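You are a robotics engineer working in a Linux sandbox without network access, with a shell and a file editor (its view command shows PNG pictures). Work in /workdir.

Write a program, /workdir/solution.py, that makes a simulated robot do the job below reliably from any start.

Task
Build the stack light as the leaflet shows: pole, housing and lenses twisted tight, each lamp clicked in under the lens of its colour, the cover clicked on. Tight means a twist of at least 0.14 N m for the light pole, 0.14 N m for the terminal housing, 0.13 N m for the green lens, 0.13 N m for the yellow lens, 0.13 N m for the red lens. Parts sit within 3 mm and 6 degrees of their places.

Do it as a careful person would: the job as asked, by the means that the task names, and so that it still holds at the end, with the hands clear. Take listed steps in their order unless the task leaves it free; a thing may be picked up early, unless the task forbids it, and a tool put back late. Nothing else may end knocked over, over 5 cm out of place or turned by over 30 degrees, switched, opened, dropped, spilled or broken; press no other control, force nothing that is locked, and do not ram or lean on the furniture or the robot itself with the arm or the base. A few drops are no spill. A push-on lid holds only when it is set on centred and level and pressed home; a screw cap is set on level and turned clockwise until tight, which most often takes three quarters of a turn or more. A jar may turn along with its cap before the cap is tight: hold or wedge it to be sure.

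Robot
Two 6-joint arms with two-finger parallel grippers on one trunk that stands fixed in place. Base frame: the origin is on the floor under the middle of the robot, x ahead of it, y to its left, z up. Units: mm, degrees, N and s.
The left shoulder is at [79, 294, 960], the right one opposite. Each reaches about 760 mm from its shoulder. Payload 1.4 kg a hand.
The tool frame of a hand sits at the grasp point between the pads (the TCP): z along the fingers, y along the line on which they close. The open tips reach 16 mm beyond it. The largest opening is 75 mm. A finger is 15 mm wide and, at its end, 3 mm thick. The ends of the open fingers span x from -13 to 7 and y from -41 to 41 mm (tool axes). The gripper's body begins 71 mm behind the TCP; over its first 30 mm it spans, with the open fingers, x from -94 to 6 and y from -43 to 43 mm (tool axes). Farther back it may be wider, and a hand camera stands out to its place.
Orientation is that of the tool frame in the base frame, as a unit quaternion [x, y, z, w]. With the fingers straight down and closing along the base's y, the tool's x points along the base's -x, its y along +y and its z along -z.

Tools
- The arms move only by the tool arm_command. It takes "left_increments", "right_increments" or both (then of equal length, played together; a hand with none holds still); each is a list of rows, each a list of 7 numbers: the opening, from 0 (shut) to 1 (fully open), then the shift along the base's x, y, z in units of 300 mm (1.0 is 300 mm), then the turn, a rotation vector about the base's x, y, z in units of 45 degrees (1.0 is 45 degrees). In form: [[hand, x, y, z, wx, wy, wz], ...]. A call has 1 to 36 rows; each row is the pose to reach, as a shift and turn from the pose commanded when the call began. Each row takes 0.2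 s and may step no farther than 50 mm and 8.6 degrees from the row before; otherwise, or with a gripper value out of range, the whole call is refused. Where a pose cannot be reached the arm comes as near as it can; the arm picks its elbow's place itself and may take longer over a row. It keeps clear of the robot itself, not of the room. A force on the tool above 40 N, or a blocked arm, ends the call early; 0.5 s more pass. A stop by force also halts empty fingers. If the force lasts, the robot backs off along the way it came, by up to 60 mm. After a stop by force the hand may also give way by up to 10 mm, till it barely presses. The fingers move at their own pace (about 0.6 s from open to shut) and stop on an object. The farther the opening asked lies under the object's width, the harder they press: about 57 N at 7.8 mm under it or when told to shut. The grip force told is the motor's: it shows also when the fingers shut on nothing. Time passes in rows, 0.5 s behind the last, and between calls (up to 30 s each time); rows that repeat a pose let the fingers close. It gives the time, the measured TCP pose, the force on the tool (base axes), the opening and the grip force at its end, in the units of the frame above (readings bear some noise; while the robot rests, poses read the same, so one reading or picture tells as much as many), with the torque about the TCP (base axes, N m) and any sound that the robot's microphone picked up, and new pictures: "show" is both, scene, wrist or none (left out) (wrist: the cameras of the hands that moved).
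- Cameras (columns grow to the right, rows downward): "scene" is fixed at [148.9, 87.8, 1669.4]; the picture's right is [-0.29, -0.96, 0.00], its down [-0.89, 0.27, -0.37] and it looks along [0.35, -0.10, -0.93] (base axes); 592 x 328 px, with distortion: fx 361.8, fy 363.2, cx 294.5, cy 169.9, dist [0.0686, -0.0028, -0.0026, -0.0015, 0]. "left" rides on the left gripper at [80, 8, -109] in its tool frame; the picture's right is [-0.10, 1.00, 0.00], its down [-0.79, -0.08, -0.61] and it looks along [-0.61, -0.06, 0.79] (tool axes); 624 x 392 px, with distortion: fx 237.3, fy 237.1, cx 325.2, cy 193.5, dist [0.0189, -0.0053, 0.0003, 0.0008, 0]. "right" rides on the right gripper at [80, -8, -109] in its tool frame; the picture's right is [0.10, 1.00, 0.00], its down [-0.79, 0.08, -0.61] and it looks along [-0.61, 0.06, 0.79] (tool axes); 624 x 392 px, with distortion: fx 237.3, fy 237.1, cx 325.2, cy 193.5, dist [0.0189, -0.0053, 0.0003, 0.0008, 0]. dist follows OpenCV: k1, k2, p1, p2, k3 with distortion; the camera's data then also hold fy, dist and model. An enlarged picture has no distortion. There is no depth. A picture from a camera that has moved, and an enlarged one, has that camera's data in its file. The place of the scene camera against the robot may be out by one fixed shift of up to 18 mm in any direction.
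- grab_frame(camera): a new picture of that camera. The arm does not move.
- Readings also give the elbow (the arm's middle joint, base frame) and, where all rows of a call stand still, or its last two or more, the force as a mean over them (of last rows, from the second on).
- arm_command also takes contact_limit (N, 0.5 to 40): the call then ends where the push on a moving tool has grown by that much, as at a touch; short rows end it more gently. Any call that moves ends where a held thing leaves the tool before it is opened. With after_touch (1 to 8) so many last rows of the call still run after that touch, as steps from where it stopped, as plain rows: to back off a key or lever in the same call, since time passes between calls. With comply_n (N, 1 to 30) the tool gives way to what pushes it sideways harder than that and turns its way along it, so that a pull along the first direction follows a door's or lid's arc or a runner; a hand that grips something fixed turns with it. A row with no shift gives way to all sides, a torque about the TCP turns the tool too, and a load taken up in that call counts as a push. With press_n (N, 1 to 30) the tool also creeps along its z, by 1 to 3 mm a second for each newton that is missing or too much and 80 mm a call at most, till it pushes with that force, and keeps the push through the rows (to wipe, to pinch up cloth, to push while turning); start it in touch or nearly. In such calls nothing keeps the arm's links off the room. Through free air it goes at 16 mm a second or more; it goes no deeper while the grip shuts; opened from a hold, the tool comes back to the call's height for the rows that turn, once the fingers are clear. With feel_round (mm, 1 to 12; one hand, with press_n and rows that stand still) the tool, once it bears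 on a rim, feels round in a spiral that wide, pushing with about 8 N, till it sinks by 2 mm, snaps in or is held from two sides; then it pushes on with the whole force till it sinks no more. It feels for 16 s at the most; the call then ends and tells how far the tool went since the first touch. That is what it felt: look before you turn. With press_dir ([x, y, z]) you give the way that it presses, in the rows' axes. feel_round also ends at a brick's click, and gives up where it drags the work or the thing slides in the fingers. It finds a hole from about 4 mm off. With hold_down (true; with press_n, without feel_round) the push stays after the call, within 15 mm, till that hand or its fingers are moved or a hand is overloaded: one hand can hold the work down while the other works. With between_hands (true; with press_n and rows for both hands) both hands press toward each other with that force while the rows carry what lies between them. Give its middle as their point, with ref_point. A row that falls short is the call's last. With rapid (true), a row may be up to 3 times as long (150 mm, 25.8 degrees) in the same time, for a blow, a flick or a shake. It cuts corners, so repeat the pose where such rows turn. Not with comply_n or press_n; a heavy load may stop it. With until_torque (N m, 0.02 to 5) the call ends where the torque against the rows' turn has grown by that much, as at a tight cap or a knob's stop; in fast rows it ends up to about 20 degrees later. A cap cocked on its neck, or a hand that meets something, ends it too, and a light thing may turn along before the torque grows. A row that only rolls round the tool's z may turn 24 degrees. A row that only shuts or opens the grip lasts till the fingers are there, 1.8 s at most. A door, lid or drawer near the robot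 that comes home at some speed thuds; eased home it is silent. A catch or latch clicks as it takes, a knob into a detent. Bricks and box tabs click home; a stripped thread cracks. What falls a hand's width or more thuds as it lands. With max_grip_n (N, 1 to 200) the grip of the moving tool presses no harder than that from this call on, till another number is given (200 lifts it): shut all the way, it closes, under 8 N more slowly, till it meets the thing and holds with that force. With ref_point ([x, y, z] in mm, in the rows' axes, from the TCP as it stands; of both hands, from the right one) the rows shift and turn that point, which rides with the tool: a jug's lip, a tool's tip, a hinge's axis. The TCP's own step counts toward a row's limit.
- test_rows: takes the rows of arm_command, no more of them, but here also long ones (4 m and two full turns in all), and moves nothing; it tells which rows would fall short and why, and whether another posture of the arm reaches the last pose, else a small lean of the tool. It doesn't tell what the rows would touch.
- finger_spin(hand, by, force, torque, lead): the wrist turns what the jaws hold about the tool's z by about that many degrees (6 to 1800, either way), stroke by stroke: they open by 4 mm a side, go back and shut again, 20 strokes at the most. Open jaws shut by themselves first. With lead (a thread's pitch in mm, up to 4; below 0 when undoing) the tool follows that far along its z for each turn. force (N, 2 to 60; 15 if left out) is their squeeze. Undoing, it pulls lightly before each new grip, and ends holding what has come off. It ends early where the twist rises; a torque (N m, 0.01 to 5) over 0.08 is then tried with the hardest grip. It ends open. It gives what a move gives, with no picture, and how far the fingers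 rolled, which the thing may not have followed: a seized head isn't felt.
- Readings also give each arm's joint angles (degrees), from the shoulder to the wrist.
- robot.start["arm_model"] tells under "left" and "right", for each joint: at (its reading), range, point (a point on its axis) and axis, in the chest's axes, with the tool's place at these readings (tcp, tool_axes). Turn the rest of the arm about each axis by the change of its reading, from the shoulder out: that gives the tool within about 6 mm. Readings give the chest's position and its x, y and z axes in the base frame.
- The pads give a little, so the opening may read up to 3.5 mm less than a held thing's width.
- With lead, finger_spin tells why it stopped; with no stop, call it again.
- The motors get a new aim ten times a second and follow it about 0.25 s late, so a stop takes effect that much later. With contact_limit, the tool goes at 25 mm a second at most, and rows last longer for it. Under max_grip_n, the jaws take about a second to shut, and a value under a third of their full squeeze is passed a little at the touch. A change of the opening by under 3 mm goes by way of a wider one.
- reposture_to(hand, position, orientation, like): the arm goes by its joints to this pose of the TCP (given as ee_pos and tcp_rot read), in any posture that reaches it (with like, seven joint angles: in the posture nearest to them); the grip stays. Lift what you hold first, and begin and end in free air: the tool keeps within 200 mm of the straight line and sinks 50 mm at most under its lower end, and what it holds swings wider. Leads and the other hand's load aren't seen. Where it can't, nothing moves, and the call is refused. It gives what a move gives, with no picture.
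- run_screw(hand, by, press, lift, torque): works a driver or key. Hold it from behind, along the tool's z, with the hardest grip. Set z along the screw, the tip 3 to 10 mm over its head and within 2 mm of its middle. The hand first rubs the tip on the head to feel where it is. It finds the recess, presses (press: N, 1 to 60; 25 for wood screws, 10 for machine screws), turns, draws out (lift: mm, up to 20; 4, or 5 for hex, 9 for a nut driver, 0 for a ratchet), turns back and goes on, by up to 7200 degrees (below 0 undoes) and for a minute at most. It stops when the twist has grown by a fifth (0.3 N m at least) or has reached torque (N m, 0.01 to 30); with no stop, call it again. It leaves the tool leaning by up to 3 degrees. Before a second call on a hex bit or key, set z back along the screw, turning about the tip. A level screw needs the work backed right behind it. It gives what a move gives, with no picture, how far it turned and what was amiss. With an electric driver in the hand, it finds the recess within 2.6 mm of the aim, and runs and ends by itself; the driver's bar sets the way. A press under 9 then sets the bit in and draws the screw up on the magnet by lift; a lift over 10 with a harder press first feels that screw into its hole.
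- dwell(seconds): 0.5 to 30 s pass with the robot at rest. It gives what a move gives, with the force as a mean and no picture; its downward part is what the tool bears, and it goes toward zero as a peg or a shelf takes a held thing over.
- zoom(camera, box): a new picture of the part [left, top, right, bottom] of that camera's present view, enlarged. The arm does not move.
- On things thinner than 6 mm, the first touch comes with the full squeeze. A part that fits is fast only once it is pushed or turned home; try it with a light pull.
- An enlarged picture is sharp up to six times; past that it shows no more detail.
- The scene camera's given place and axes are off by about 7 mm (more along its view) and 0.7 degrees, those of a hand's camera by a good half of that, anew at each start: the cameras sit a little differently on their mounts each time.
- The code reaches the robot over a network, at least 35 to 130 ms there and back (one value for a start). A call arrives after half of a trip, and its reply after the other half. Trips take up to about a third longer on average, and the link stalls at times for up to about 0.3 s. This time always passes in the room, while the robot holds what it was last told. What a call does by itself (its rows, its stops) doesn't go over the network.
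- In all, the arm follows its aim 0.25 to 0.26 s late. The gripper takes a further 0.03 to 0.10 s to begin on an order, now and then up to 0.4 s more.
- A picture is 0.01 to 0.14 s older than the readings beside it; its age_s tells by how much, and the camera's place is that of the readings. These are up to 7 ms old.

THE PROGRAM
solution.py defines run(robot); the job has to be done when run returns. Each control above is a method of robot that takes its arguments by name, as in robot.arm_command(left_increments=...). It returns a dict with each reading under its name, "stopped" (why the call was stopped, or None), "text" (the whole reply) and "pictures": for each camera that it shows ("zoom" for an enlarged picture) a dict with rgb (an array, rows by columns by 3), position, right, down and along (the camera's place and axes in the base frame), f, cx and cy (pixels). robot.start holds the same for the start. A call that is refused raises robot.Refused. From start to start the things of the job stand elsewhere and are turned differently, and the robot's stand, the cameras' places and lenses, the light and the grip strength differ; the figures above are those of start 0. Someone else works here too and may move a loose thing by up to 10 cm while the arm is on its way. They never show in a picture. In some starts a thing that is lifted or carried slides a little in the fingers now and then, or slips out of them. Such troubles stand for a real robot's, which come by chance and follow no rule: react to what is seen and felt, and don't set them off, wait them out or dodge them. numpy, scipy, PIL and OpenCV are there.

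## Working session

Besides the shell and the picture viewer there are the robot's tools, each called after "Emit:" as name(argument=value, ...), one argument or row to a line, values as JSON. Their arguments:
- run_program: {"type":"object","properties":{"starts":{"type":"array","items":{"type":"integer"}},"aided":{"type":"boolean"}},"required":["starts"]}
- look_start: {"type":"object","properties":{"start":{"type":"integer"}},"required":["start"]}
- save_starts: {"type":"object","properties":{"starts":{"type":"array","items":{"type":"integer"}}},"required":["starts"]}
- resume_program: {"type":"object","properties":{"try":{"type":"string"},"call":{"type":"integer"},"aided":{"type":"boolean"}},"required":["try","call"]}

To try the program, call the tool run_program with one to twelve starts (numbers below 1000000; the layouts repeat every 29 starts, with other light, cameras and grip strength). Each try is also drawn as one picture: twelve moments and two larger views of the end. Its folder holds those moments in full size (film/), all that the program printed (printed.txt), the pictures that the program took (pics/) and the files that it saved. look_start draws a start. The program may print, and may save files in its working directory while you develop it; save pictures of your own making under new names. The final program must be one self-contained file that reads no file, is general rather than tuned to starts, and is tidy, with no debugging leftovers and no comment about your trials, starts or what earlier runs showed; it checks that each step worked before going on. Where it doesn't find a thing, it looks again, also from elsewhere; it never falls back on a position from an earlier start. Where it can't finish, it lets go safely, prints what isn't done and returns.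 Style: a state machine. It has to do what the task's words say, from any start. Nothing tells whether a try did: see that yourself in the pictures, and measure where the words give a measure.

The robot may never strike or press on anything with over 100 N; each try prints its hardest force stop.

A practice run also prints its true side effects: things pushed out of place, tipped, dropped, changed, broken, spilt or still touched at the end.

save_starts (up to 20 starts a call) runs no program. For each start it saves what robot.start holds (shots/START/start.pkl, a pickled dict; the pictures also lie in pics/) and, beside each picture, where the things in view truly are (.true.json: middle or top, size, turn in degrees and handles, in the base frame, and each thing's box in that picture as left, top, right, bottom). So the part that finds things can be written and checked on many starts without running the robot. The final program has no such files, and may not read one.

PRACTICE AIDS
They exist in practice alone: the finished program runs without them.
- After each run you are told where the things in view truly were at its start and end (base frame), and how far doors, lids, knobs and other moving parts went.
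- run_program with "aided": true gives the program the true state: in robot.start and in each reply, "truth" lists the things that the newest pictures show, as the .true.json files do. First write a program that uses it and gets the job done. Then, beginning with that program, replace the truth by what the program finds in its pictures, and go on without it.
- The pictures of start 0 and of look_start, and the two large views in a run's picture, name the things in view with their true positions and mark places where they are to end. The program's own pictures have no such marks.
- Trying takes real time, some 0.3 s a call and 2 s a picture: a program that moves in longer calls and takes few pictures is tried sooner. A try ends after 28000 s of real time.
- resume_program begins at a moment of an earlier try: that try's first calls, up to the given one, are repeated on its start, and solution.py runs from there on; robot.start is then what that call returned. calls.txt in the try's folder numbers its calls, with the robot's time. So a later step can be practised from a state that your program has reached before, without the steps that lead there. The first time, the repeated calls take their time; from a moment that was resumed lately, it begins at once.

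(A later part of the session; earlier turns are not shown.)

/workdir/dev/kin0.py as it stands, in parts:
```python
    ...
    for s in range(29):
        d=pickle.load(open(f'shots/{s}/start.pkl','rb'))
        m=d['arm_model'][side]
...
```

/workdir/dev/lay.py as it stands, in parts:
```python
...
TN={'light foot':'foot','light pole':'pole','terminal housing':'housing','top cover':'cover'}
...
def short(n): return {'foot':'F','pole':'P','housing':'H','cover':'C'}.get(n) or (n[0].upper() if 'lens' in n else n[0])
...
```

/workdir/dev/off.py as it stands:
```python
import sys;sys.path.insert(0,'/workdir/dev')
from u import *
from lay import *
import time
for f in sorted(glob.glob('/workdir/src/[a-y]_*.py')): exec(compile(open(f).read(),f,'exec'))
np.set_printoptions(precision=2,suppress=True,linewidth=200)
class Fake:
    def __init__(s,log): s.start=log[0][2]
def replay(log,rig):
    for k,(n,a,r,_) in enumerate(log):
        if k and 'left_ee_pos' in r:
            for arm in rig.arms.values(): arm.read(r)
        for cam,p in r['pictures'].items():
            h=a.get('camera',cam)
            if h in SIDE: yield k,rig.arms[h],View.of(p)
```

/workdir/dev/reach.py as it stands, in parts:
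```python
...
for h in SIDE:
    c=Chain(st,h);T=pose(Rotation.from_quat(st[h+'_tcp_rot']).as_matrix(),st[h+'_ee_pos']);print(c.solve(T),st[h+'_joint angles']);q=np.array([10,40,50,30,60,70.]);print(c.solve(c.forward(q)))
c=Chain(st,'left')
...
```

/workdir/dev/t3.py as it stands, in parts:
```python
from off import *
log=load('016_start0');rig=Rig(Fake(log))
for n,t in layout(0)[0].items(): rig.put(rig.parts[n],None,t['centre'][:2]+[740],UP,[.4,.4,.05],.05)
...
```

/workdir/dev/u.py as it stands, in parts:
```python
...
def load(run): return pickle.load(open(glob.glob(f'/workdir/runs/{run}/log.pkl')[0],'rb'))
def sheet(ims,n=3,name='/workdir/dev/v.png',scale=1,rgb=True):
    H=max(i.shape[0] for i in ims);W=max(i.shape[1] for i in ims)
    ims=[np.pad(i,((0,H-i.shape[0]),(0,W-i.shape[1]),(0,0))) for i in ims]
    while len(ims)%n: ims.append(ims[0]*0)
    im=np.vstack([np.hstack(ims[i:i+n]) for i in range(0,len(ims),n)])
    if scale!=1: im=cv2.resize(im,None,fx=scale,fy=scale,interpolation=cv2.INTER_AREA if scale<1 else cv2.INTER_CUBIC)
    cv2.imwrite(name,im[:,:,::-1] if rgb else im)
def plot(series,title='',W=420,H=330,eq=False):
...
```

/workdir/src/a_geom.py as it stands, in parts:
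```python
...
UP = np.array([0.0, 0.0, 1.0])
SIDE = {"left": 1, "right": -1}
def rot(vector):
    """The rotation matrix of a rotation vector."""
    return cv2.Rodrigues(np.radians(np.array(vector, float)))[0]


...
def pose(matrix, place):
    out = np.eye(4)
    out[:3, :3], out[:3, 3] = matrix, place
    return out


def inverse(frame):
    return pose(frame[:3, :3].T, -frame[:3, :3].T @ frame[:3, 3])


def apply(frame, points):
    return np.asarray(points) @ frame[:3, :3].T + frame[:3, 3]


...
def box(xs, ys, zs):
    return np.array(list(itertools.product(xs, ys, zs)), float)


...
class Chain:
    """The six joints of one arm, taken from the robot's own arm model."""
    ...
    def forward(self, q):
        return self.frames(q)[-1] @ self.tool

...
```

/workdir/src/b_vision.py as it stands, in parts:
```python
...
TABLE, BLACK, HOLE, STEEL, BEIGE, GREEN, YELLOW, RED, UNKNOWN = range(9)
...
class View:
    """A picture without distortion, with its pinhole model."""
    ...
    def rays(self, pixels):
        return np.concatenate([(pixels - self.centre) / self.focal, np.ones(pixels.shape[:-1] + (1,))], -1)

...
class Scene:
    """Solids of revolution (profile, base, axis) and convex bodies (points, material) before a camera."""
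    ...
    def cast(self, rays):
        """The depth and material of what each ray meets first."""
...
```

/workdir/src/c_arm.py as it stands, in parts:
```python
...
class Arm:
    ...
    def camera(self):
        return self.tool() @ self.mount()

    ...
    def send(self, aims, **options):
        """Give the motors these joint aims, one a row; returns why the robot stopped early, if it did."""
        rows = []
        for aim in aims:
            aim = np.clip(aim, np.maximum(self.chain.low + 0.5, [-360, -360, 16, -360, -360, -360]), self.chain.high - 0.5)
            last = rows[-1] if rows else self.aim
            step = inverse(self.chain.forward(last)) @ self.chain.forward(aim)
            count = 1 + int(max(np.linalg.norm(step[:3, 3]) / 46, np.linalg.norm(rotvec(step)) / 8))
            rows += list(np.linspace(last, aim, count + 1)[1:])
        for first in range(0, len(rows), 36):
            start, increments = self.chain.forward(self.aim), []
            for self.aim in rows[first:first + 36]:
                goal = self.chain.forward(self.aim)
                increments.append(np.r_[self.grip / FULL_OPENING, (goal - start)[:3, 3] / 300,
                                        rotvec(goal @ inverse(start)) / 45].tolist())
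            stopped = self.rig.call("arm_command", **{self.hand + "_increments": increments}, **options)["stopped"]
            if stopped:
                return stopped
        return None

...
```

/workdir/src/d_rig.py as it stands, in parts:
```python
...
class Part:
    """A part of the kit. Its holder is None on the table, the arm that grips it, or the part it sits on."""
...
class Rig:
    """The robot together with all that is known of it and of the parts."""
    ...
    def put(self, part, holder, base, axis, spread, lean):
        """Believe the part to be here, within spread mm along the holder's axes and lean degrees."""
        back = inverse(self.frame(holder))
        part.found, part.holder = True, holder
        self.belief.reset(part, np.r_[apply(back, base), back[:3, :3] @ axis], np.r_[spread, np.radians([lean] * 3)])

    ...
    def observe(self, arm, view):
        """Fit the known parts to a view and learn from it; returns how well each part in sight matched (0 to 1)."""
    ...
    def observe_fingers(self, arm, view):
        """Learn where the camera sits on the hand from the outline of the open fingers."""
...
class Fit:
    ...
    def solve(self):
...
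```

Emit:
run_program(
  starts=[1,3,5,7,10,14,18,20,21,25,28],
  aided=true,
)

```text
start 1: the program ran to its end; ended at 65 s after 46 calls; force stops 0; side effects: none; picture: runs/017_start1/film.png
truly, at the start (base frame, mm): light foot middle [525.0, 235.0, 754.0], turned -31.0 degrees; light pole middle [685.0, 162.0, 769.0], turned -52.0 degrees; terminal housing middle [387.0, 97.0, 760.0], turned 49.0 degrees; green lamp insert middle [533.0, 94.0, 757.0], turned -31.0 degrees; green lens middle [536.0, -185.0, 766.0], turned -18.0 degrees; yellow lamp insert middle [602.0, -62.0, 757.0], turned -36.0 degrees; yellow lens middle [491.0, 52.0, 766.0], turned 74.0 degrees; red lamp insert middle [360.0, 219.0, 757.0], turned 59.0 degrees; red lens middle [564.0, -15.0, 766.0], turned 157.0 degrees; top cover middle [429.0, 347.0, 747.0], turned 117.0 degrees; guard post middle [292.0, 319.0, 755.0], turned -45.0 degrees; guard post middle [240.0, 363.0, 755.0], turned -45.0 degrees; guard post middle [188.0, 407.0, 755.0], turned -45.0 degrees; lamp holder middle [559.0, -113.0, 747.0], turned -45.0 degrees
truly, at the end (base frame, mm): light foot middle [525.0, 235.0, 754.0], turned -31.0 degrees; light pole middle [685.0, 162.0, 769.0], turned -52.0 degrees; terminal housing middle [387.0, 97.0, 760.0], turned 49.0 degrees; green lamp insert middle [533.0, 94.0, 757.0], turned -31.0 degrees; green lens middle [536.0, -185.0, 766.0], turned -18.0 degrees; yellow lamp insert middle [602.0, -62.0, 757.0], turned -36.0 degrees; yellow lens middle [491.0, 52.0, 766.0], turned 74.0 degrees; red lamp insert middle [360.0, 219.0, 757.0], turned 59.0 degrees; red lens middle [564.0, -15.0, 766.0], turned 157.0 degrees; top cover middle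 [429.0, 347.0, 747.0], turned 117.0 degrees; guard post middle [292.0, 319.0, 755.0], turned -45.0 degrees; guard post middle [240.0, 363.0, 755.0], turned -45.0 degrees; guard post middle [188.0, 407.0, 755.0], turned -45.0 degrees; lamp holder middle [559.0, -113.0, 747.0], turned -45.0 degrees

start 3: the program ran to its end; ended at 67 s after 46 calls; force stops 0; side effects: none; picture: runs/017_start3/film.png
truly, at the start (base frame, mm): light foot middle [657.0, 21.0, 754.0], turned -61.0 degrees; light pole middle [388.0, 218.0, 769.0], turned -156.0 degrees; terminal housing middle [350.0, 321.0, 760.0], turned 92.0 degrees; green lamp insert middle [527.0, -86.0, 757.0], turned 127.0 degrees; green lens middle [518.0, 173.0, 766.0], turned 164.0 degrees; yellow lamp insert middle [520.0, -38.0, 757.0], turned 113.0 degrees; yellow lens middle [475.0, 39.0, 766.0], turned 145.0 degrees; red lamp insert middle [596.0, -194.0, 757.0], turned -29.0 degrees; red lens middle [386.0, 9.0, 766.0], turned 22.0 degrees; top cover middle [277.0, 164.0, 747.0], turned -99.0 degrees; guard post middle [222.0, 319.0, 755.0], turned -45.0 degrees; guard post middle [169.0, 363.0, 755.0], turned -45.0 degrees; stack light leaflet middle [597.0, 350.0, 873.0], turned -48.0 degrees; guard post middle [117.0, 407.0, 755.0], turned -45.0 degrees; lamp holder middle [488.0, -113.0, 747.0], turned -45.0 degrees
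truly, at the end (base frame, mm): light foot middle [657.0, 21.0, 754.0], turned -61.0 degrees; light pole middle [388.0, 218.0, 769.0], turned -156.0 degrees; terminal housing middle [350.0, 321.0, 760.0], turned 92.0 degrees; green lamp insert middle [527.0, -86.0, 757.0], turned 127.0 degrees; green lens middle [518.0, 173.0, 766.0], turned 164.0 degrees; yellow lamp insert middle [520.0, -38.0, 757.0], turned 113.0 degrees; yellow lens middle [475.0, 39.0, 766.0], turned 145.0 degrees; red lamp insert middle [596.0, -194.0, 757.0], turned -29.0 degrees; red lens middle [386.0, 9.0, 766.0], turned 22.0 degrees; top cover middle [277.0, 164.0, 747.0], turned -99.0 degrees; guard post middle [222.0, 319.0, 755.0], turned -45.0 degrees; stack light leaflet middle [597.0, 350.0, 873.0], turned -48.0 degrees; lamp holder middle [488.0, -113.0, 747.0], turned -45.0 degrees; guard post middle [117.0, 407.0, 755.0], turned -45.0 degrees

start 5: the program ran to its end; ended at 0 s after 1 calls; force stops 0; side effects: none; picture: runs/017_start5/film.png
truly, at the start (base frame, mm): light foot middle [490.0, 117.0, 754.0], turned 27.0 degrees; light pole middle [507.0, -106.0, 769.0], turned -5.0 degrees; terminal housing middle [294.0, -119.0, 760.0], turned 71.0 degrees; green lamp insert middle [509.0, -174.0, 757.0], turned 92.0 degrees; green lens middle [508.0, -38.0, 766.0], turned -114.0 degrees; yellow lamp insert middle [372.0, 57.0, 757.0], turned 140.0 degrees; yellow lens middle [578.0, -175.0, 766.0], turned -124.0 degrees; red lamp insert middle [602.0, 54.0, 757.0], turned 121.0 degrees; red lens middle [512.0, 260.0, 766.0], turned -96.0 degrees; top cover middle [596.0, 242.0, 747.0], turned 161.0 degrees; cross rail middle [330.0,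 660.0, 755.0], turned -91.0 degrees; cross rail middle [405.0, 660.0, 755.0], turned -91.0 degrees; guard post middle [470.0, 505.0, 755.0], turned -90.0 degrees; lamp holder middle [365.0, -125.0, 747.0], turned -90.0 degrees; guard post middle [476.0, 437.0, 755.0], turned -90.0 degrees; guard post middle [482.0, 369.0, 755.0], turned -90.0 degrees
truly, at the end (base frame, mm): light foot middle [490.0, 117.0, 754.0], turned 27.0 degrees; light pole middle [507.0, -106.0, 769.0], turned -5.0 degrees; terminal housing middle [294.0, -119.0, 760.0], turned 71.0 degrees; green lamp insert middle [509.0, -174.0, 757.0], turned 92.0 degrees; green lens middle [508.0, -38.0, 766.0], turned -114.0 degrees; yellow lamp insert middle [372.0, 57.0, 757.0], turned 140.0 degrees; yellow lens middle [578.0, -175.0, 766.0], turned -124.0 degrees; red lamp insert middle [602.0, 54.0, 757.0], turned 121.0 degrees; red lens middle [512.0, 260.0, 766.0], turned -96.0 degrees; top cover middle [596.0, 242.0, 747.0], turned 161.0 degrees; cross rail middle [330.0, 660.0, 755.0], turned -91.0 degrees; cross rail middle [405.0, 660.0, 755.0], turned -91.0 degrees; guard post middle [470.0, 505.0, 755.0], turned -90.0 degrees; lamp holder middle [365.0, -125.0, 747.0], turned -90.0 degrees; guard post middle [476.0, 437.0, 755.0], turned -90.0 degrees; guard post middle [482.0, 369.0, 755.0], turned -90.0 degrees
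ements}, **options)["stopped"]
              ~~~~~~~~~~~~~^^^^^^^^^^^^^^^^^^^^^^^^^^^^^^^^^^^^^^^^^^^^^^^^^^^^^^^^^^^^^^^^^^^^^
  File "solution.py", line 608, in call
    reply = getattr(self.robot, control)(**arguments)
  File "solution.py", line 807, in f
    r=getattr(s._r,name)(**k);s.log.append((name,k,r,None));s.note(r);s.t=r.get('time',s.t)
           ~~~~~~~~~~~~^^
Refused: 1.0013333333333332 is not a number from 0 to 1

start 7: the program ran to its end; ended at 64 s after 46 calls; force stops 0; side effects: none; picture: runs/017_start7/film.png
truly, at the start (base frame, mm): light foot middle [571.0, -124.0, 754.0], turned 39.0 degrees; light pole middle [438.0, 93.0, 769.0], turned 31.0 degrees; terminal housing middle [455.0, 229.0, 760.0], turned -125.0 degrees; green lamp insert middle [479.0, -12.0, 757.0], turned 8.0 degrees; green lens middle [365.0, 47.0, 766.0], turned -84.0 degrees; yellow lamp insert middle [452.0, -229.0, 757.0], turned 97.0 degrees; yellow lens middle [564.0, 144.0, 766.0], turned 173.0 degrees; red lamp insert middle [387.0, 114.0, 757.0], turned 129.0 degrees; red lens middle [622.0, 82.0, 766.0], turned 63.0 degrees; top cover middle [268.0, 212.0, 747.0], turned 150.0 degrees; lamp holder middle [417.0, -113.0, 747.0], turned -45.0 degrees; guard post middle [151.0, 319.0, 755.0], turned -45.0 degrees; stack light leaflet middle [608.0, 328.0, 873.0], turned -42.0 degrees; guard post middle [99.0, 363.0, 755.0], turned -45.0 degrees
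truly, at the end (base frame, mm): light foot middle [571.0, -124.0, 754.0], turned 39.0 degrees; light pole middle [438.0, 93.0, 769.0], turned 31.0 degrees; terminal housing middle [455.0, 229.0, 760.0], turned -125.0 degrees; green lamp insert middle [479.0, -12.0, 757.0], turned 8.0 degrees; green lens middle [365.0, 47.0, 766.0], turned -84.0 degrees; yellow lamp insert middle [452.0, -229.0, 757.0], turned 97.0 degrees; yellow lens middle [564.0, 144.0, 766.0], turned 173.0 degrees; red lamp insert middle [387.0, 114.0, 757.0], turned 129.0 degrees; red lens middle [622.0, 82.0, 766.0], turned 63.0 degrees; top cover middle [268.0, 212.0, 747.0], turned 150.0 degrees; guard post middle [151.0, 319.0, 755.0], turned -45.0 degrees; lamp holder middle [417.0, -113.0, 747.0], turned -45.0 degrees; stack light leaflet middle [608.0, 328.0, 873.0], turned -42.0 degrees; guard post middle [99.0, 363.0, 755.0], turned -45.0 degrees

start 10: the program ran to its end; ended at 69 s after 46 calls; force stops 0; side effects: none; picture: runs/017_start10/film.png
truly, at the start (base frame, mm): light foot middle [482.0, -27.0, 754.0], turned 52.0 degrees; light pole middle [620.0, 30.0, 769.0], turned 176.0 degrees; terminal housing middle [446.0, 218.0, 760.0], turned 177.0 degrees; green lamp insert middle [352.0, 36.0, 757.0], turned 122.0 degrees; green lens middle [366.0, -60.0, 766.0], turned -89.0 degrees; yellow lamp insert middle [412.0, 98.0, 757.0], turned -66.0 degrees; yellow lens middle [220.0, 7.0, 766.0], turned 78.0 degrees; red lamp insert middle [673.0, -215.0, 757.0], turned 2.0 degrees; red lens middle [656.0, -125.0, 766.0], turned -60.0 degrees; top cover middle [539.0, 95.0, 747.0], turned 101.0 degrees; guard post middle [222.0, 249.0,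 755.0], turned -45.0 degrees; lamp holder middle [488.0, -184.0, 747.0], turned -45.0 degrees; guard post middle [169.0, 292.0, 755.0], turned -45.0 degrees
truly, at the end (base frame, mm): light foot middle [482.0, -27.0, 754.0], turned 52.0 degrees; light pole middle [620.0, 30.0, 769.0], turned 176.0 degrees; terminal housing middle [446.0, 218.0, 760.0], turned 177.0 degrees; green lamp insert middle [352.0, 36.0, 757.0], turned 122.0 degrees; green lens middle [366.0, -60.0, 766.0], turned -89.0 degrees; yellow lamp insert middle [412.0, 98.0, 757.0], turned -66.0 degrees; yellow lens middle [220.0, 7.0, 766.0], turned 78.0 degrees; red lamp insert middle [673.0, -215.0, 757.0], turned 2.0 degrees; red lens middle [656.0, -125.0, 766.0], turned -60.0 degrees; top cover middle [539.0, 95.0, 747.0], turned 101.0 degrees; guard post middle [222.0, 249.0, 755.0], turned -45.0 degrees; guard post middle [169.0, 292.0, 755.0], turned -45.0 degrees; lamp holder middle [488.0, -184.0, 747.0], turned -45.0 degrees

start 14: the program ran to its end; ended at 0 s after 1 calls; force stops 0; side effects: none; picture: runs/017_start14/film.png
truly, at the start (base frame, mm): light foot middle [479.0, -92.0, 754.0], turned 30.0 degrees; light pole middle [457.0, 73.0, 769.0], turned 93.0 degrees; terminal housing middle [329.0, 182.0, 760.0], turned 160.0 degrees; green lamp insert middle [530.0, -6.0, 757.0], turned 80.0 degrees; green lens middle [606.0, -3.0, 766.0], turned 156.0 degrees; yellow lamp insert middle [347.0, -24.0, 757.0], turned 105.0 degrees; yellow lens middle [544.0, 187.0, 766.0], turned -131.0 degrees; red lamp insert middle [369.0, 26.0, 757.0], turned -179.0 degrees; red lens middle [482.0, -259.0, 766.0], turned -84.0 degrees; top cover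 middle [631.0, 116.0, 747.0], turned -86.0 degrees; lamp holder middle [365.0, -125.0, 747.0], turned -90.0 degrees; cross rail middle [330.0, 660.0, 755.0], turned -91.0 degrees; guard post middle [470.0, 505.0, 755.0], turned -90.0 degrees; guard post middle [476.0, 437.0, 755.0], turned -90.0 degrees; guard post middle [482.0, 369.0, 755.0], turned -90.0 degrees; cross rail middle [405.0, 660.0, 755.0], turned -91.0 degrees
truly, at the end (base frame, mm): light foot middle [479.0, -92.0, 754.0], turned 30.0 degrees; light pole middle [457.0, 73.0, 769.0], turned 93.0 degrees; terminal housing middle [329.0, 182.0, 760.0], turned 160.0 degrees; green lamp insert middle [530.0, -6.0, 757.0], turned 80.0 degrees; green lens middle [606.0, -3.0, 766.0], turned 156.0 degrees; yellow lamp insert middle [347.0, -24.0, 757.0], turned 105.0 degrees; yellow lens middle [544.0, 187.0, 766.0], turned -131.0 degrees; red lamp insert middle [369.0, 26.0, 757.0], turned -179.0 degrees; red lens middle [482.0, -259.0, 766.0], turned -84.0 degrees; top cover middle [631.0, 116.0, 747.0], turned -86.0 degrees; lamp holder middle [365.0, -125.0, 747.0], turned -90.0 degrees; cross rail middle [330.0, 660.0, 755.0], turned -91.0 degrees; guard post middle [470.0, 505.0, 755.0], turned -90.0 degrees; guard post middle [476.0, 437.0, 755.0], turned -90.0 degrees; guard post middle [482.0, 369.0, 755.0], turned -90.0 degrees; cross rail middle [405.0, 660.0, 755.0], turned -91.0 degrees
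ements}, **options)["stopped"]
              ~~~~~~~~~~~~~^^^^^^^^^^^^^^^^^^^^^^^^^^^^^^^^^^^^^^^^^^^^^^^^^^^^^^^^^^^^^^^^^^^^^
  File "solution.py", line 608, in call
    reply = getattr(self.robot, control)(**arguments)
  File "solution.py", line 807, in f
    r=getattr(s._r,name)(**k);s.log.append((name,k,r,None));s.note(r);s.t=r.get('time',s.t)
           ~~~~~~~~~~~~^^
Refused: 1.0013333333333332 is not a number from 0 to 1

start 18: the program ran to its end; ended at 66 s after 46 calls; force stops 0; side effects: none; picture: runs/017_start18/film.png
truly, at the start (base frame, mm): light foot middle [472.0, 106.0, 754.0], turned -8.0 degrees; light pole middle [375.0, -152.0, 769.0], turned -82.0 degrees; terminal housing middle [292.0, 61.0, 760.0], turned -130.0 degrees; green lamp insert middle [606.0, -17.0, 757.0], turned -11.0 degrees; green lens middle [401.0, 8.0, 766.0], turned -136.0 degrees; yellow lamp insert middle [542.0, -105.0, 757.0], turned 35.0 degrees; yellow lens middle [456.0, -63.0, 766.0], turned -131.0 degrees; red lamp insert middle [637.0, 7.0, 757.0], turned 19.0 degrees; red lens middle [530.0, 1.0, 766.0], turned 49.0 degrees; top cover middle [387.0, 200.0, 747.0], turned -160.0 degrees; stack light leaflet middle [543.0, 304.0, 873.0], turned -47.0 degrees; lamp holder middle [453.0, -149.0, 747.0], turned -45.0 degrees; guard post middle [82.0, 372.0, 755.0], turned -45.0 degrees
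truly, at the end (base frame, mm): light foot middle [472.0, 106.0, 754.0], turned -8.0 degrees; light pole middle [375.0, -152.0, 769.0], turned -82.0 degrees; terminal housing middle [292.0, 61.0, 760.0], turned -130.0 degrees; green lamp insert middle [606.0, -17.0, 757.0], turned -11.0 degrees; green lens middle [401.0, 8.0, 766.0], turned -136.0 degrees; yellow lamp insert middle [542.0, -105.0, 757.0], turned 35.0 degrees; yellow lens middle [456.0, -63.0, 766.0], turned -131.0 degrees; red lamp insert middle [637.0, 7.0, 757.0], turned 19.0 degrees; red lens middle [530.0, 1.0, 766.0], turned 49.0 degrees; top cover middle [387.0, 200.0, 747.0], turned -160.0 degrees; stack light leaflet middle [543.0, 304.0, 873.0], turned -47.0 degrees; guard post middle [186.0, 284.0, 755.0], turned -45.0 degrees; lamp holder middle [453.0, -149.0, 747.0], turned -45.0 degrees; guard post middle [82.0, 372.0, 755.0], turned -45.0 degrees

start 20: the program ran to its end; ended at 68 s after 46 calls; force stops 0; side effects: none; picture: runs/017_start20/film.png
truly, at the start (base frame, mm): light foot middle [533.0, 51.0, 754.0], turned -132.0 degrees; light pole middle [398.0, 199.0, 769.0], turned 8.0 degrees; terminal housing middle [559.0, 186.0, 760.0], turned -153.0 degrees; green lamp insert middle [677.0, -92.0, 757.0], turned -158.0 degrees; green lens middle [441.0, -249.0, 766.0], turned 169.0 degrees; yellow lamp insert middle [604.0, -62.0, 757.0], turned 145.0 degrees; yellow lens middle [540.0, 294.0, 766.0], turned 13.0 degrees; red lamp insert middle [524.0, -125.0, 757.0], turned -75.0 degrees; red lens middle [688.0, 11.0, 766.0], turned 17.0 degrees; top cover middle [659.0, 180.0, 747.0], turned -102.0 degrees; lamp holder middle [465.0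, -125.0, 747.0], turned -90.0 degrees; guard post middle [582.0, 369.0, 755.0], turned -90.0 degrees
truly, at the end (base frame, mm): light foot middle [533.0, 51.0, 754.0], turned -132.0 degrees; light pole middle [398.0, 199.0, 769.0], turned 8.0 degrees; terminal housing middle [559.0, 186.0, 760.0], turned -153.0 degrees; green lamp insert middle [677.0, -92.0, 757.0], turned -158.0 degrees; green lens middle [441.0, -249.0, 766.0], turned 169.0 degrees; yellow lamp insert middle [604.0, -62.0, 757.0], turned 145.0 degrees; yellow lens middle [540.0, 294.0, 766.0], turned 13.0 degrees; red lamp insert middle [524.0, -125.0, 757.0], turned -75.0 degrees; red lens middle [688.0, 11.0, 766.0], turned 17.0 degrees; top cover middle [659.0, 180.0, 747.0], turned -102.0 degrees; lamp holder middle [465.0, -125.0, 747.0], turned -90.0 degrees; guard post middle [582.0, 369.0, 755.0], turned -90.0 degrees; guard post middle [576.0, 437.0, 755.0], turned -90.0 degrees; guard post middle [570.0, 505.0, 755.0], turned -90.0 degrees; cross rail middle [430.0, 660.0, 755.0], turned -91.0 degrees; cross rail middle [505.0, 660.0, 755.0], turned -91.0 degrees

start 21: the program ran to its end; ended at 65 s after 46 calls; force stops 0; side effects: none; picture: runs/017_start21/film.png
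truly, at the start (base frame, mm): light foot middle [699.0, -31.0, 754.0], turned -120.0 degrees; light pole middle [529.0, 92.0, 769.0], turned 35.0 degrees; terminal housing middle [412.0, 233.0, 760.0], turned 129.0 degrees; green lamp insert middle [469.0, 90.0, 757.0], turned -161.0 degrees; green lens middle [314.0, 35.0, 766.0], turned 175.0 degrees; yellow lamp insert middle [517.0, 144.0, 757.0], turned -112.0 degrees; yellow lens middle [362.0, 153.0, 766.0], turned 164.0 degrees; red lamp insert middle [217.0, 118.0, 757.0], turned -175.0 degrees; red lens middle [601.0, 31.0, 766.0], turned 174.0 degrees; top cover middle [413.0, -12.0, 747.0], turned -177.0 degrees; lamp holder middle [488.0, -113.0, 747.0], turned -45.0 degrees; guard post middle [222.0, 319.0, 755.0], turned -45.0 degrees; stack light leaflet middle [604.0, 373.0, 873.0], turned -53.0 degrees
truly, at the end (base frame, mm): light foot middle [699.0, -31.0, 754.0], turned -120.0 degrees; light pole middle [529.0, 92.0, 769.0], turned 35.0 degrees; terminal housing middle [412.0, 233.0, 760.0], turned 129.0 degrees; green lamp insert middle [469.0, 90.0, 757.0], turned -161.0 degrees; green lens middle [314.0, 35.0, 766.0], turned 175.0 degrees; yellow lamp insert middle [517.0, 144.0, 757.0], turned -112.0 degrees; yellow lens middle [362.0, 153.0, 766.0], turned 164.0 degrees; red lamp insert middle [217.0, 118.0, 757.0], turned -175.0 degrees; red lens middle [601.0, 31.0, 766.0], turned 174.0 degrees; top cover middle [413.0, -12.0, 747.0], turned -177.0 degrees; guard post middle [222.0, 319.0, 755.0], turned -45.0 degrees; guard post middle [169.0, 363.0, 755.0], turned -45.0 degrees; stack light leaflet middle [604.0, 373.0, 873.0], turned -53.0 degrees; lamp holder middle [488.0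, -113.0, 747.0], turned -45.0 degrees; guard post middle [117.0, 407.0, 755.0], turned -45.0 degrees

start 25: the program ran to its end; ended at 65 s after 46 calls; force stops 0; side effects: none; picture: runs/017_start25/film.png
truly, at the start (base frame, mm): light foot middle [474.0, 60.0, 754.0], turned -63.0 degrees; light pole middle [492.0, 179.0, 769.0], turned -75.0 degrees; terminal housing middle [397.0, 137.0, 760.0], turned -122.0 degrees; green lamp insert middle [338.0, 102.0, 757.0], turned 65.0 degrees; green lens middle [555.0, 124.0, 766.0], turned 135.0 degrees; yellow lamp insert middle [609.0, -25.0, 757.0], turned -116.0 degrees; yellow lens middle [388.0, -61.0, 766.0], turned -34.0 degrees; red lamp insert middle [398.0, -186.0, 757.0], turned 63.0 degrees; red lens middle [524.0, -84.0, 766.0], turned -178.0 degrees; top cover middle [318.0, 179.0, 747.0], turned 42.0 degrees; guard post middle [222.0, 249.0, 755.0], turned -45.0 degrees; lamp holder middle [488.0, -184.0, 747.0], turned -45.0 degrees; stack light leaflet middle [693.0, 187.0, 873.0], turned -46.0 degrees
truly, at the end (base frame, mm): light foot middle [474.0, 60.0, 754.0], turned -63.0 degrees; light pole middle [492.0, 179.0, 769.0], turned -75.0 degrees; terminal housing middle [397.0, 137.0, 760.0], turned -122.0 degrees; green lamp insert middle [338.0, 102.0, 757.0], turned 65.0 degrees; green lens middle [555.0, 124.0, 766.0], turned 135.0 degrees; yellow lamp insert middle [609.0, -25.0, 757.0], turned -116.0 degrees; yellow lens middle [388.0, -61.0, 766.0], turned -34.0 degrees; red lamp insert middle [398.0, -186.0, 757.0], turned 63.0 degrees; red lens middle [524.0, -84.0, 766.0], turned -178.0 degrees; top cover middle [318.0, 179.0, 747.0],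 turned 42.0 degrees; guard post middle [222.0, 249.0, 755.0], turned -45.0 degrees; lamp holder middle [488.0, -184.0, 747.0], turned -45.0 degrees; stack light leaflet middle [693.0, 187.0, 873.0], turned -46.0 degrees

start 28: the program ran to its end; ended at 67 s after 46 calls; force stops 0; side effects: none; picture: runs/017_start28/film.png
truly, at the start (base frame, mm): light foot middle [350.0, 61.0, 754.0], turned -126.0 degrees; light pole middle [378.0, 176.0, 769.0], turned 122.0 degrees; terminal housing middle [338.0, -94.0, 760.0], turned 24.0 degrees; green lens middle [566.0, -129.0, 766.0], turned 126.0 degrees; yellow lamp insert middle [417.0, -152.0, 757.0], turned -133.0 degrees; yellow lens middle [403.0, -235.0, 766.0], turned -98.0 degrees; red lamp insert middle [730.0, -109.0, 757.0], turned 82.0 degrees; red lens middle [677.0, 23.0, 766.0], turned -102.0 degrees; top cover middle [552.0, 134.0, 747.0], turned -2.0 degrees; guard post middle [257.0, 213.0, 755.0], turned -45.0 degrees; guard post middle [205.0, 257.0, 755.0], turned -45.0 degrees; lamp holder middle [523.0, -219.0, 747.0], turned -45.0 degrees; guard post middle [152.0, 301.0, 755.0], turned -45.0 degrees; stack light leaflet middle [681.0, 252.0, 873.0], turned -43.0 degrees
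truly, at the end (base frame, mm): light foot middle [350.0, 61.0, 754.0], turned -126.0 degrees; light pole middle [378.0, 176.0, 769.0], turned 122.0 degrees; terminal housing middle [338.0, -94.0, 760.0], turned 24.0 degrees; green lamp insert middle [463.0, -24.0, 757.0], turned -84.0 degrees; green lens middle [566.0, -129.0, 766.0], turned 126.0 degrees; yellow lamp insert middle [417.0, -152.0, 757.0], turned -133.0 degrees; yellow lens middle [403.0, -235.0, 766.0], turned -98.0 degrees; red lamp insert middle [730.0, -109.0, 757.0], turned 82.0 degrees; red lens middle [677.0, 23.0, 766.0], turned -102.0 degrees; top cover middle [552.0, 134.0, 747.0], turned -2.0 degrees; guard post middle [257.0, 213.0, 755.0], turned -45.0 degrees; guard post middle [205.0, 257.0, 755.0], turned -45.0 degrees; guard post middle [152.0, 301.0, 755.0], turned -45.0 degrees; lamp holder middle [523.0, -219.0, 747.0], turned -45.0 degrees; stack light leaflet middle [681.0, 252.0, 873.0], turned -43.0 degrees; guard foot middle [25.0, 506.0, 753.0], turned -45.0 degrees
```

```bash
cd /workdir; grep -h -E "REPLY|real|Trace" runs/017_*/log.txt; grep ramp runs/017_start1/log.txt; grep ramp runs/017_start20/log.txt | cut -d']' -f2
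```

```text
46 65s real 68.39474320411682 cpu 1.01509478
46 69s real 73.18487572669983 cpu 1.11053749
0 0s Traceback (most recent call last):
0 0s real 0.04600024223327637 cpu 0.33248179
46 66s real 74.22382092475891 cpu 1.06956586
46 68s real 75.53318667411804 cpu 1.12634601
46 65s real 70.20944142341614 cpu 1.1057003
46 65s real 71.38233590126038 cpu 1.14545198
46 67s real 71.54038047790527 cpu 1.160994859
46 67s real 70.65227127075195 cpu 1.110760276
0 0s Traceback (most recent call last):
0 0s real 0.05176854133605957 cpu 0.36721906
46 64s real 71.88754916191101 cpu 1.04335194
27 46s ramp [0.41 0.77 0.6  0.63 0.51 0.48] [ 0.28  0.09 -0.02 -0.    0.21  0.1 ]
28 47s ramp [0.54 1.02 0.8  0.84 0.68 0.64] [0.3  0.09 0.41 0.02 0.2  0.2 ]
29 48s ramp [0.68 1.28 1.   1.05 0.85 0.8 ] [0.58 0.39 0.4  0.02 0.31 0.3 ]
30 49s ramp [0.81 1.54 1.2  1.26 1.02 0.96] [ 0.58  0.46  0.56 -0.    0.31  0.3 ]
31 50s ramp [0.95 1.79 1.4  1.47 1.19 1.12] [0.59 0.89 0.7  0.21 0.3  0.3 ]
32 51s ramp [1.08 2.05 1.6  1.68 1.36 1.28] [0.61 1.   0.72 0.62 0.29 0.3 ]
33 52s ramp [1.22 2.3  1.8  1.89 1.53 1.44] [0.98 1.13 1.04 0.71 0.51 0.6 ]
34 53s ramp [1.35 2.56 2.   2.1  1.7  1.6 ] [1.05 1.58 1.3  0.92 0.63 0.79]
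35 54s ramp [1.49 2.82 2.2  2.31 1.87 1.76] [1.15 1.76 1.29 1.23 0.93 1.19]
36 55s ramp [0.27 0.51 0.4  0.42 0.34 0.32] [0.64 1.49 1.3  1.11 0.73 1.09]
37 56s ramp [0.14 0.26 0.2  0.21 0.17 0.16] [0.66 1.43 1.3  1.07 0.73 1.09]
38 57s ramp [0. 0. 0. 0. 0. 0.] [0.62 1.36 1.18 1.12 0.69 1.1 ]
39 58s ramp [-0.14 -0.26 -0.2  -0.21 -0.17 -0.16] [0.18 0.94 1.06 1.01 0.61 0.8 ]
40 59s ramp [-0.27 -0.51 -0.4  -0.42 -0.34 -0.32] [0.1  0.36 1.01 0.64 0.6  0.6 ]
41 60s ramp [-0.41 -0.77 -0.6  -0.63 -0.51 -0.48] [0.1  0.34 0.98 0.24 0.6  0.6 ]
42 61s ramp [-0.54 -1.02 -0.8  -0.84 -0.68 -0.64] [0.1  0.33 0.39 0.26 0.6  0.6 ]
43 62s ramp [-0.68 -1.28 -1.   -1.05 -0.85 -0.8 ] [0.09 0.28 0.22 0.23 0.61 0.3 ]
44 63s ramp [-0.81 -1.54 -1.2  -1.26 -1.02 -0.96] [-0.37 -0.07  0.13 -0.   -0.02  0.2 ]
45 64s ramp [-0.95 -1.79 -1.4  -1.47 -1.19 -1.12] [-0.44 -0.32 -0.21 -0.09 -0.17 -0.11]
46 65s ramp [-1.08 -2.05 -1.6  -1.68 -1.36 -1.28] [-0.69 -0.38 -0.75 -0.27 -0.31 -0.1 ]
 [ 0.24  0.15 -0.   -0.04  0.14  0.09
 [ 0.29  0.17  0.02 -0.04  0.21  0.1 
 [ 0.36  0.35  0.05 -0.    0.23  0.29
 [0.39 0.36 0.57 0.01 0.21 0.4 
 [0.67 0.66 0.69 0.02 0.62 0.8 
 [0.71 1.   0.91 0.31 0.59 0.8 
 [1.   1.07 1.09 0.42 1.   1.1 
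 [1.   1.35 1.26 0.7  1.   1.1 
 [1.02 1.81 1.27 1.06 0.99 1.3 
 [0.66 1.7  1.21 1.01 0.82 0.89
 [0.45 1.7  1.2  1.   0.83 0.79
 [0.38 1.33 1.16 0.93 0.71 0.7 
 [0.37 1.3  1.   0.89 0.62 0.5 
 [0.11 0.8  0.93 0.83 0.39 0.3 
 [0.14 0.78 0.43 0.84 0.38 0.21
 [-0.07  0.31  0.39  0.58  0.08 -0.1 
 [-0.27  0.28  0.32  0.34 -0.22 -0.3 
 [-0.31 -0.28  0.29 -0.12 -0.19 -0.4 
 [-0.37 -0.31 -0.35 -0.14 -0.26 -0.41
 [-0.54 -0.52 -0.59 -0.28 -0.37 -0.51
```

```bash
cd /workdir; cat > dev/t4.py <<'E'
from off import *
runs=['016_start0']+[f'017_start{s}' for s in (1,3,7,10,18,20,21,25,28)]
for run in runs:
  log=load(run);out=run[4:]
  for h in SIDE:
    ch=Chain(log[0][2],h);last=np.delete(log[0][2][h+'_joint angles'],2);T=ch.forward(last);D=[];t0=T[:3,3]
    for k,(n,a,r,_) in enumerate(log[:26]):
        if h+'_increments' in a:
            i=np.array(a[h+'_increments'][-1]);T=pose(rot(i[4:]*45)@T[:3,:3],T[:3,3]+i[1:4]*300)
            q=np.delete(r[h+'_joint angles'],2);D.append((ch.solve(T)-q,q-last));last=q
    D=np.array(D);up=np.array([D[D[:,1,j]>2,0,j].mean() for j in range(6)]);dn=np.array([D[D[:,1,j]<-2,0,j].mean() for j in range(6)])
    out+=f' {h[0]} st{(up-dn)/2} dr{np.round(-(up+dn)/2,1)}'
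  print(out.replace('  ',' '))
for s in range(29):
    r=pickle.load(open(f'shots/{s}/start.pkl','rb'));print(s,*[np.array(r[h+'_ee_pos']).astype(int) for h in SIDE],end='; ')
E
python3 dev/t4.py
```

```text
start0 l st[0.34 1.15 1.  1.07 0.87 0.79] dr[-0.1 0.1 0.1 0.1 -0.1 -0. ] r st[0.33 1.35 1.16 1.34 0.9 0.97] dr[ 0.2 0.4 -0.1 0.2 0.1 0.2]
start1 l st[0.49 1.21 1.  1.28 1.1 1.04] dr[ 0.2 0.2 -0.1 0.  0.2 0.2] r st[0.22 1.44 1.08 1.12 1.15 0.8 ] dr[0.1 0. 0.2 0.2 0.1 0.1]
start3 l st[0.47 1.37 1.18 1.17 1.29 1.1 ] dr[ 0.1 0.1 0.2 -0.1 -0.  0. ] r st[0.53 1.35 1.03 1.37 0.98 1.04] dr[-0.  0.  0.2 -0.1 0.1 0. ]
start7 l st[0.4 1.5 1.09 1.13 1.14 0.8 ] dr[ 0.  0.2 0.1 0.1 -0.1 -0.1] r st[0.57 1.4 1.02 1.36 0.94 0.89] dr[0. 0.1 0.1 0.1 0. 0. ]
start10 l st[0.44 1.4 1.02 1.44 1.01 1.09] dr[0.1 0.3 0.1 0. 0. 0.1] r st[0.52 1.36 1.19 1.42 1.  1. ] dr[ 0.2 0.2 -0.1 0.2 0.1 0.2]
start18 l st[0.3 1.38 1.02 0.96 1.07 0.95] dr[ 0.1 0.2 0.2 -0.1 -0. -0. ] r st[0.41 1.4 1.1 1.33 1.02 0.82] dr[0.1 0.1 0.1 0.1 0. 0.1]
start20 l st[0.46 1.31 1.2 1.36 0.95 0.75] dr[-0.1 0.2 0.2 -0. -0.1 -0.1] r st[0.42 1.51 1.15 1.09 1.07 0.99] dr[ 0.1 0.  0.2 0.2 -0. -0.1]
start21 l st[0.35 1.56 1.15 1.31 0.96 0.72] dr[-0.1 0.2 0.3 0. -0. -0.1] r st[0.44 1.36 0.98 1.  1.03 0.9 ] dr[0.2 0.2 0.1 0.1 0.2 0.2]
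start25 l st[0.55 1.35 0.74 1.28 0.89 0.92] dr[-0.  0.3 -0.2 0.2 0.  0.1] r st[0.45 1.33 0.96 1.19 1.21 0.71] dr[ 0.1 0.1 0.1 0.2 0. -0. ]
start28 l st[0.51 1.5 1.08 1.03 1.02 0.78] dr[ 0.1 0.2 0.  0.1 -0. -0. ] r st[0.5 1.35 0.95 1.18 0.91 1. ] dr[-0.1 0.2 0.1 -0. -0.2 0. ]
0 [346 195 956] [ 304 -136  956]; 1 [357 176 956] [ 278 -433  953]; 2 [321  85 957] [ 335 -210  983]; 3 [319 236 955] [ 284 -418  953]; 4 [356 174 956] [ 312 -116  956]; 5 [312 536 958] [ 260  -80 1001]; 6 [356 177 957] [ 256  -87 1015]; 7 [337 209 956] [ 309 -128 1000]; 8 [343 203 977] [324 -80 957]; 9 [370 213 956] [ 280 -438 1016]; 10 [ 300  147 1021] [ 307 -126 1007]; 11 [268  61 995] [ 283 -178 1018]; 12 [365 220 977] [268 -66 993]; 13 [ 283  182 1001] [ 279 -435  978]; 14 [ 267  453 1006] [ 349 -179  957]; 15 [315 121 956] [ 286 -175 1019]; 16 [316 101 958] [ 346 -190  956]; 17 [337 206 955] [320 -92 955]; 18 [378 215 957] [322 -84 957]; 19 [ 250  104 1016] [ 302 -141  956]; 20 [299 151 996] [264 -70 985]; 21 [327 222 989] [ 309 -118  957]; 22 [343 198 955] [322 -91 956]; 23 [307 129 957] [ 347 -187  956]; 24 [ 304  254 1024] [ 287 -411  954]; 25 [339 205 956] [319 -96 956]; 26 [354 170 957] [ 312 -115  957]; 27 [ 258   90 1018] [ 313 -110  957]; 28 [314 106 991] [ 303 -139  956]; 
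```

```bash
cd /workdir; cat > dev/t5.py <<'E'
from off import *
runs=['016_start0']+[f'017_start{s}' for s in (1,3,7,10,18,20,21,25,28)]
out={}
for run in runs:
    log=load(run);rig=Rig(Fake(log));T={};O={}
    for l in log:
        for t in l[2]['truth']:
            if t['name'] in TN: T[TN[t['name']]]=t
            else: O[tuple(t['centre'])]=t
    for n,t in T.items(): rig.put(rig.parts[n],None,t['centre'][:2]+[740],UP,[.4,.4,.05],.05)
    V=[]
    for k,a,v in replay(log[:26],rig):
        if k==0: rig.observe_fingers(a,v)
        sc=rig.observe(a,v);V.append((v.rgb,v.focal,v.centre,a.camera(),rig.bodies(a),{p.name:s for p,s in sc.items()}))
    print(run,' '.join(f"{short(n)}{np.mean([v[5][n] for v in V if n in v[5]]):.2f}/{min(v[5][n] for v in V if n in v[5]):.1f}" for n in T))
    out[run]=(T,list(O.values()),V)
pickle.dump(out,open('dev/sv.pkl','wb'))
E
time python3 dev/t5.py; cat > dev/t6.py <<'E'
from off import *
D=pickle.load(open('dev/sv.pkl','rb'));S={k:[] for k in range(12)};med=[]
for run,(T,O,V) in D.items():
    for rgb,f,c,cam,bodies,sc in V:
        v=View(rgb,f,c);back=inverse(cam);B=[(p,UNKNOWN) for p,_ in bodies]
        for o in O:
            F=back@pose(rot([0,0,o['yaw']]),o['centre'])
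            if 'holder' in o['name']: B.append((apply(F,box((-68,68),(-18,18),(-7,7))),9))
            if 'leaflet' in o['name'] and 'stack' in o['name']: B.append((apply(F,[(x,y,z) for x in(-210,210) for y,z in((-96,-132),(96,132),(96,-132))]),10))
            if 'post' in o['name']: B.append((apply(F,box((-15,15),(-104,104),(-15,15))),11))
        s=Scene([(Part(n).profile,apply(back,t['centre'][:2]+[740]),back[:3,2]) for n,t in T.items()],B)
        px=np.stack(np.meshgrid(np.arange(4,620,4),np.arange(4,388,4)),-1);rays=v.rays(px).reshape(-1,3);m=s.cast(rays)[1]
        W=rays@cam[:3,:3].T;P=cam[:3,3]+W*((740-cam[2,3])/W[:,2:]);C=np.array([t['centre'][:2] for t in T.values()])
        eq=ConvexHull(C).equations;m[(m==0)&((W[:,2]>0)|((P[:,:2]@eq[:,:2].T+eq[:,2]).max(1)>0))]=UNKNOWN
        m=m.reshape(px.shape[:2]);t=cv2.GaussianBlur(v.tones,(0,0),1)[px[...,1],px[...,0]]
        sel={k:cv2.erode((m==k).astype(np.uint8),np.ones((3,3)))>0 for k in S}
        if sel[0].sum()<50: continue
        ref=np.median(t[sel[0]],0);med.append(ref)
        for k in S:
            x=t[sel[k]]-ref
            if len(x): S[k].append(x[np.random.randint(len(x),size=min(len(x),8))])
S={k:np.vstack(x) for k,x in S.items() if x};med=np.array(med)
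for k,x in S.items(): print(k,np.percentile(x,[2,25,50,75,98],axis=0).T.tolist().__repr__()[:0],*np.percentile(x,[2,25,50,75,98],axis=0).T)
print('table ref',*np.percentile(med,[0,25,50,75,100],axis=0).T)
ks=[10,3,9,1,0]
sheet([plot([(S[k][:,0],S[k][:,2]) for k in ks],'bright,blue: leaf(b) steel(r) holder(g) black table(m)',600,500),plot([(S[k][:,1],S[k][:,2]) for k in ks],'rg,blue',600,500)],2)
E
python3 dev/t6.py
```

```text
016_start0 F0.99/1.0 P0.62/0.3 H0.94/0.8 g1.00/1.0 G0.98/0.9 y0.90/0.8 Y0.98/0.8 r1.00/1.0 R0.99/1.0 C1.00/1.0
017_start1 F0.96/0.9 P0.55/0.2 H0.99/0.9 g1.00/1.0 G0.97/0.9 y0.88/0.7 Y0.97/0.9 r1.00/1.0 R0.99/0.9 C1.00/1.0
017_start3 F0.94/0.9 P0.71/0.6 H1.00/1.0 g1.00/1.0 G0.95/0.8 y0.92/0.7 Y0.99/0.9 r1.00/1.0 R0.97/0.9 C1.00/1.0
017_start7 F0.95/0.9 P0.76/0.5 H0.98/0.9 g1.00/1.0 G0.96/0.9 y0.85/0.6 Y0.96/0.9 r1.00/1.0 R0.95/0.9 C0.94/0.7
017_start10 F0.99/1.0 P0.80/0.5 H0.99/0.9 g1.00/1.0 G0.98/0.9 y0.82/0.3 Y0.99/1.0 r1.00/1.0 R0.98/0.9 C1.00/1.0
017_start18 F0.99/1.0 P0.58/0.2 H0.95/0.8 g0.99/0.9 G0.96/0.9 y0.83/0.3 Y0.97/0.9 r0.98/0.9 R0.98/0.9 C0.99/0.9
017_start20 F0.98/0.9 P0.60/0.1 H0.99/1.0 g1.00/1.0 G0.96/0.8 y0.89/0.8 Y0.93/0.8 r1.00/1.0 R0.97/0.9 C1.00/1.0
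017_start21 F0.95/0.8 P0.79/0.5 H1.00/1.0 g1.00/1.0 G0.94/0.9 y0.88/0.7 Y0.98/1.0 r1.00/1.0 R0.98/0.9 C0.99/0.9
017_start25 F0.96/0.8 P0.59/0.4 H0.99/1.0 g0.97/0.9 G0.93/0.9 y0.82/0.4 Y0.94/0.8 r1.00/1.0 R0.99/1.0 C0.98/0.9
017_start28 F0.99/1.0 P0.74/0.6 H0.98/0.8 G0.98/0.9 y0.89/0.7 Y0.96/0.9 r1.00/1.0 R0.93/0.8 C1.00/1.0 g1.00/1.0
0  [-0.23 -0.05 -0.    0.03  0.11] [-0.01 -0.01  0.    0.01  0.02] [-0.02 -0.01  0.    0.01  0.03]
1  [-1.25 -0.95 -0.8  -0.72 -0.57] [-0.12 -0.1  -0.1  -0.09 -0.02] [-0.33 -0.31 -0.3  -0.28 -0.1 ]
2  [-2.07 -1.89 -1.84 -1.74 -1.32] [-0.14 -0.11 -0.1  -0.08 -0.05] [-0.35 -0.33 -0.31 -0.28 -0.25]
3  [-0.36 -0.17 -0.1  -0.03  0.19] [-0.13 -0.08 -0.05 -0.04 -0.01] [-0.27 -0.21 -0.15 -0.13 -0.07]
5  [-1.06 -0.92 -0.85 -0.78 -0.44] [-1.49 -1.32 -1.16 -0.97 -0.55] [-0.32 -0.25 -0.2  -0.12 -0.01]
6  [-0.87 -0.69 -0.59 -0.48 -0.13] [0.26 0.32 0.33 0.34 0.36] [0.89 1.53 1.77 2.   2.38]
7  [-1.1  -1.   -0.95 -0.89 -0.64] [1.02 1.29 1.42 1.51 1.62] [0.45 0.63 0.7  0.75 0.82]
8  [-1.15 -0.62 -0.07  0.16  0.38] [-0.12 -0.1  -0.09 -0.01  0.18] [-0.33 -0.29 -0.26 -0.02  0.02]
9  [-0.21  0.27  0.34  0.4   0.5 ] [-0.1  -0.04 -0.03 -0.02  0.02] [-0.17 -0.08 -0.06 -0.05  0.02]
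10  [-0.88  0.12  0.29  0.35  0.46] [-0.11 -0.07 -0.07 -0.06  0.1 ] [-0.28 -0.2  -0.19 -0.18  0.01]
11  [-1.29 -0.79 -0.5  -0.01  0.29] [-0.12 -0.09 -0.08 -0.06 -0.03] [-0.32 -0.24 -0.22 -0.19 -0.11]
table ref [4.88 5.02 5.09 5.16 5.35] [-0.01  0.09  0.1   0.13  0.16] [0.15 0.27 0.3  0.31 0.39]
real	0m30.289s
user	0m44.203s
sys	0m0.525s
```

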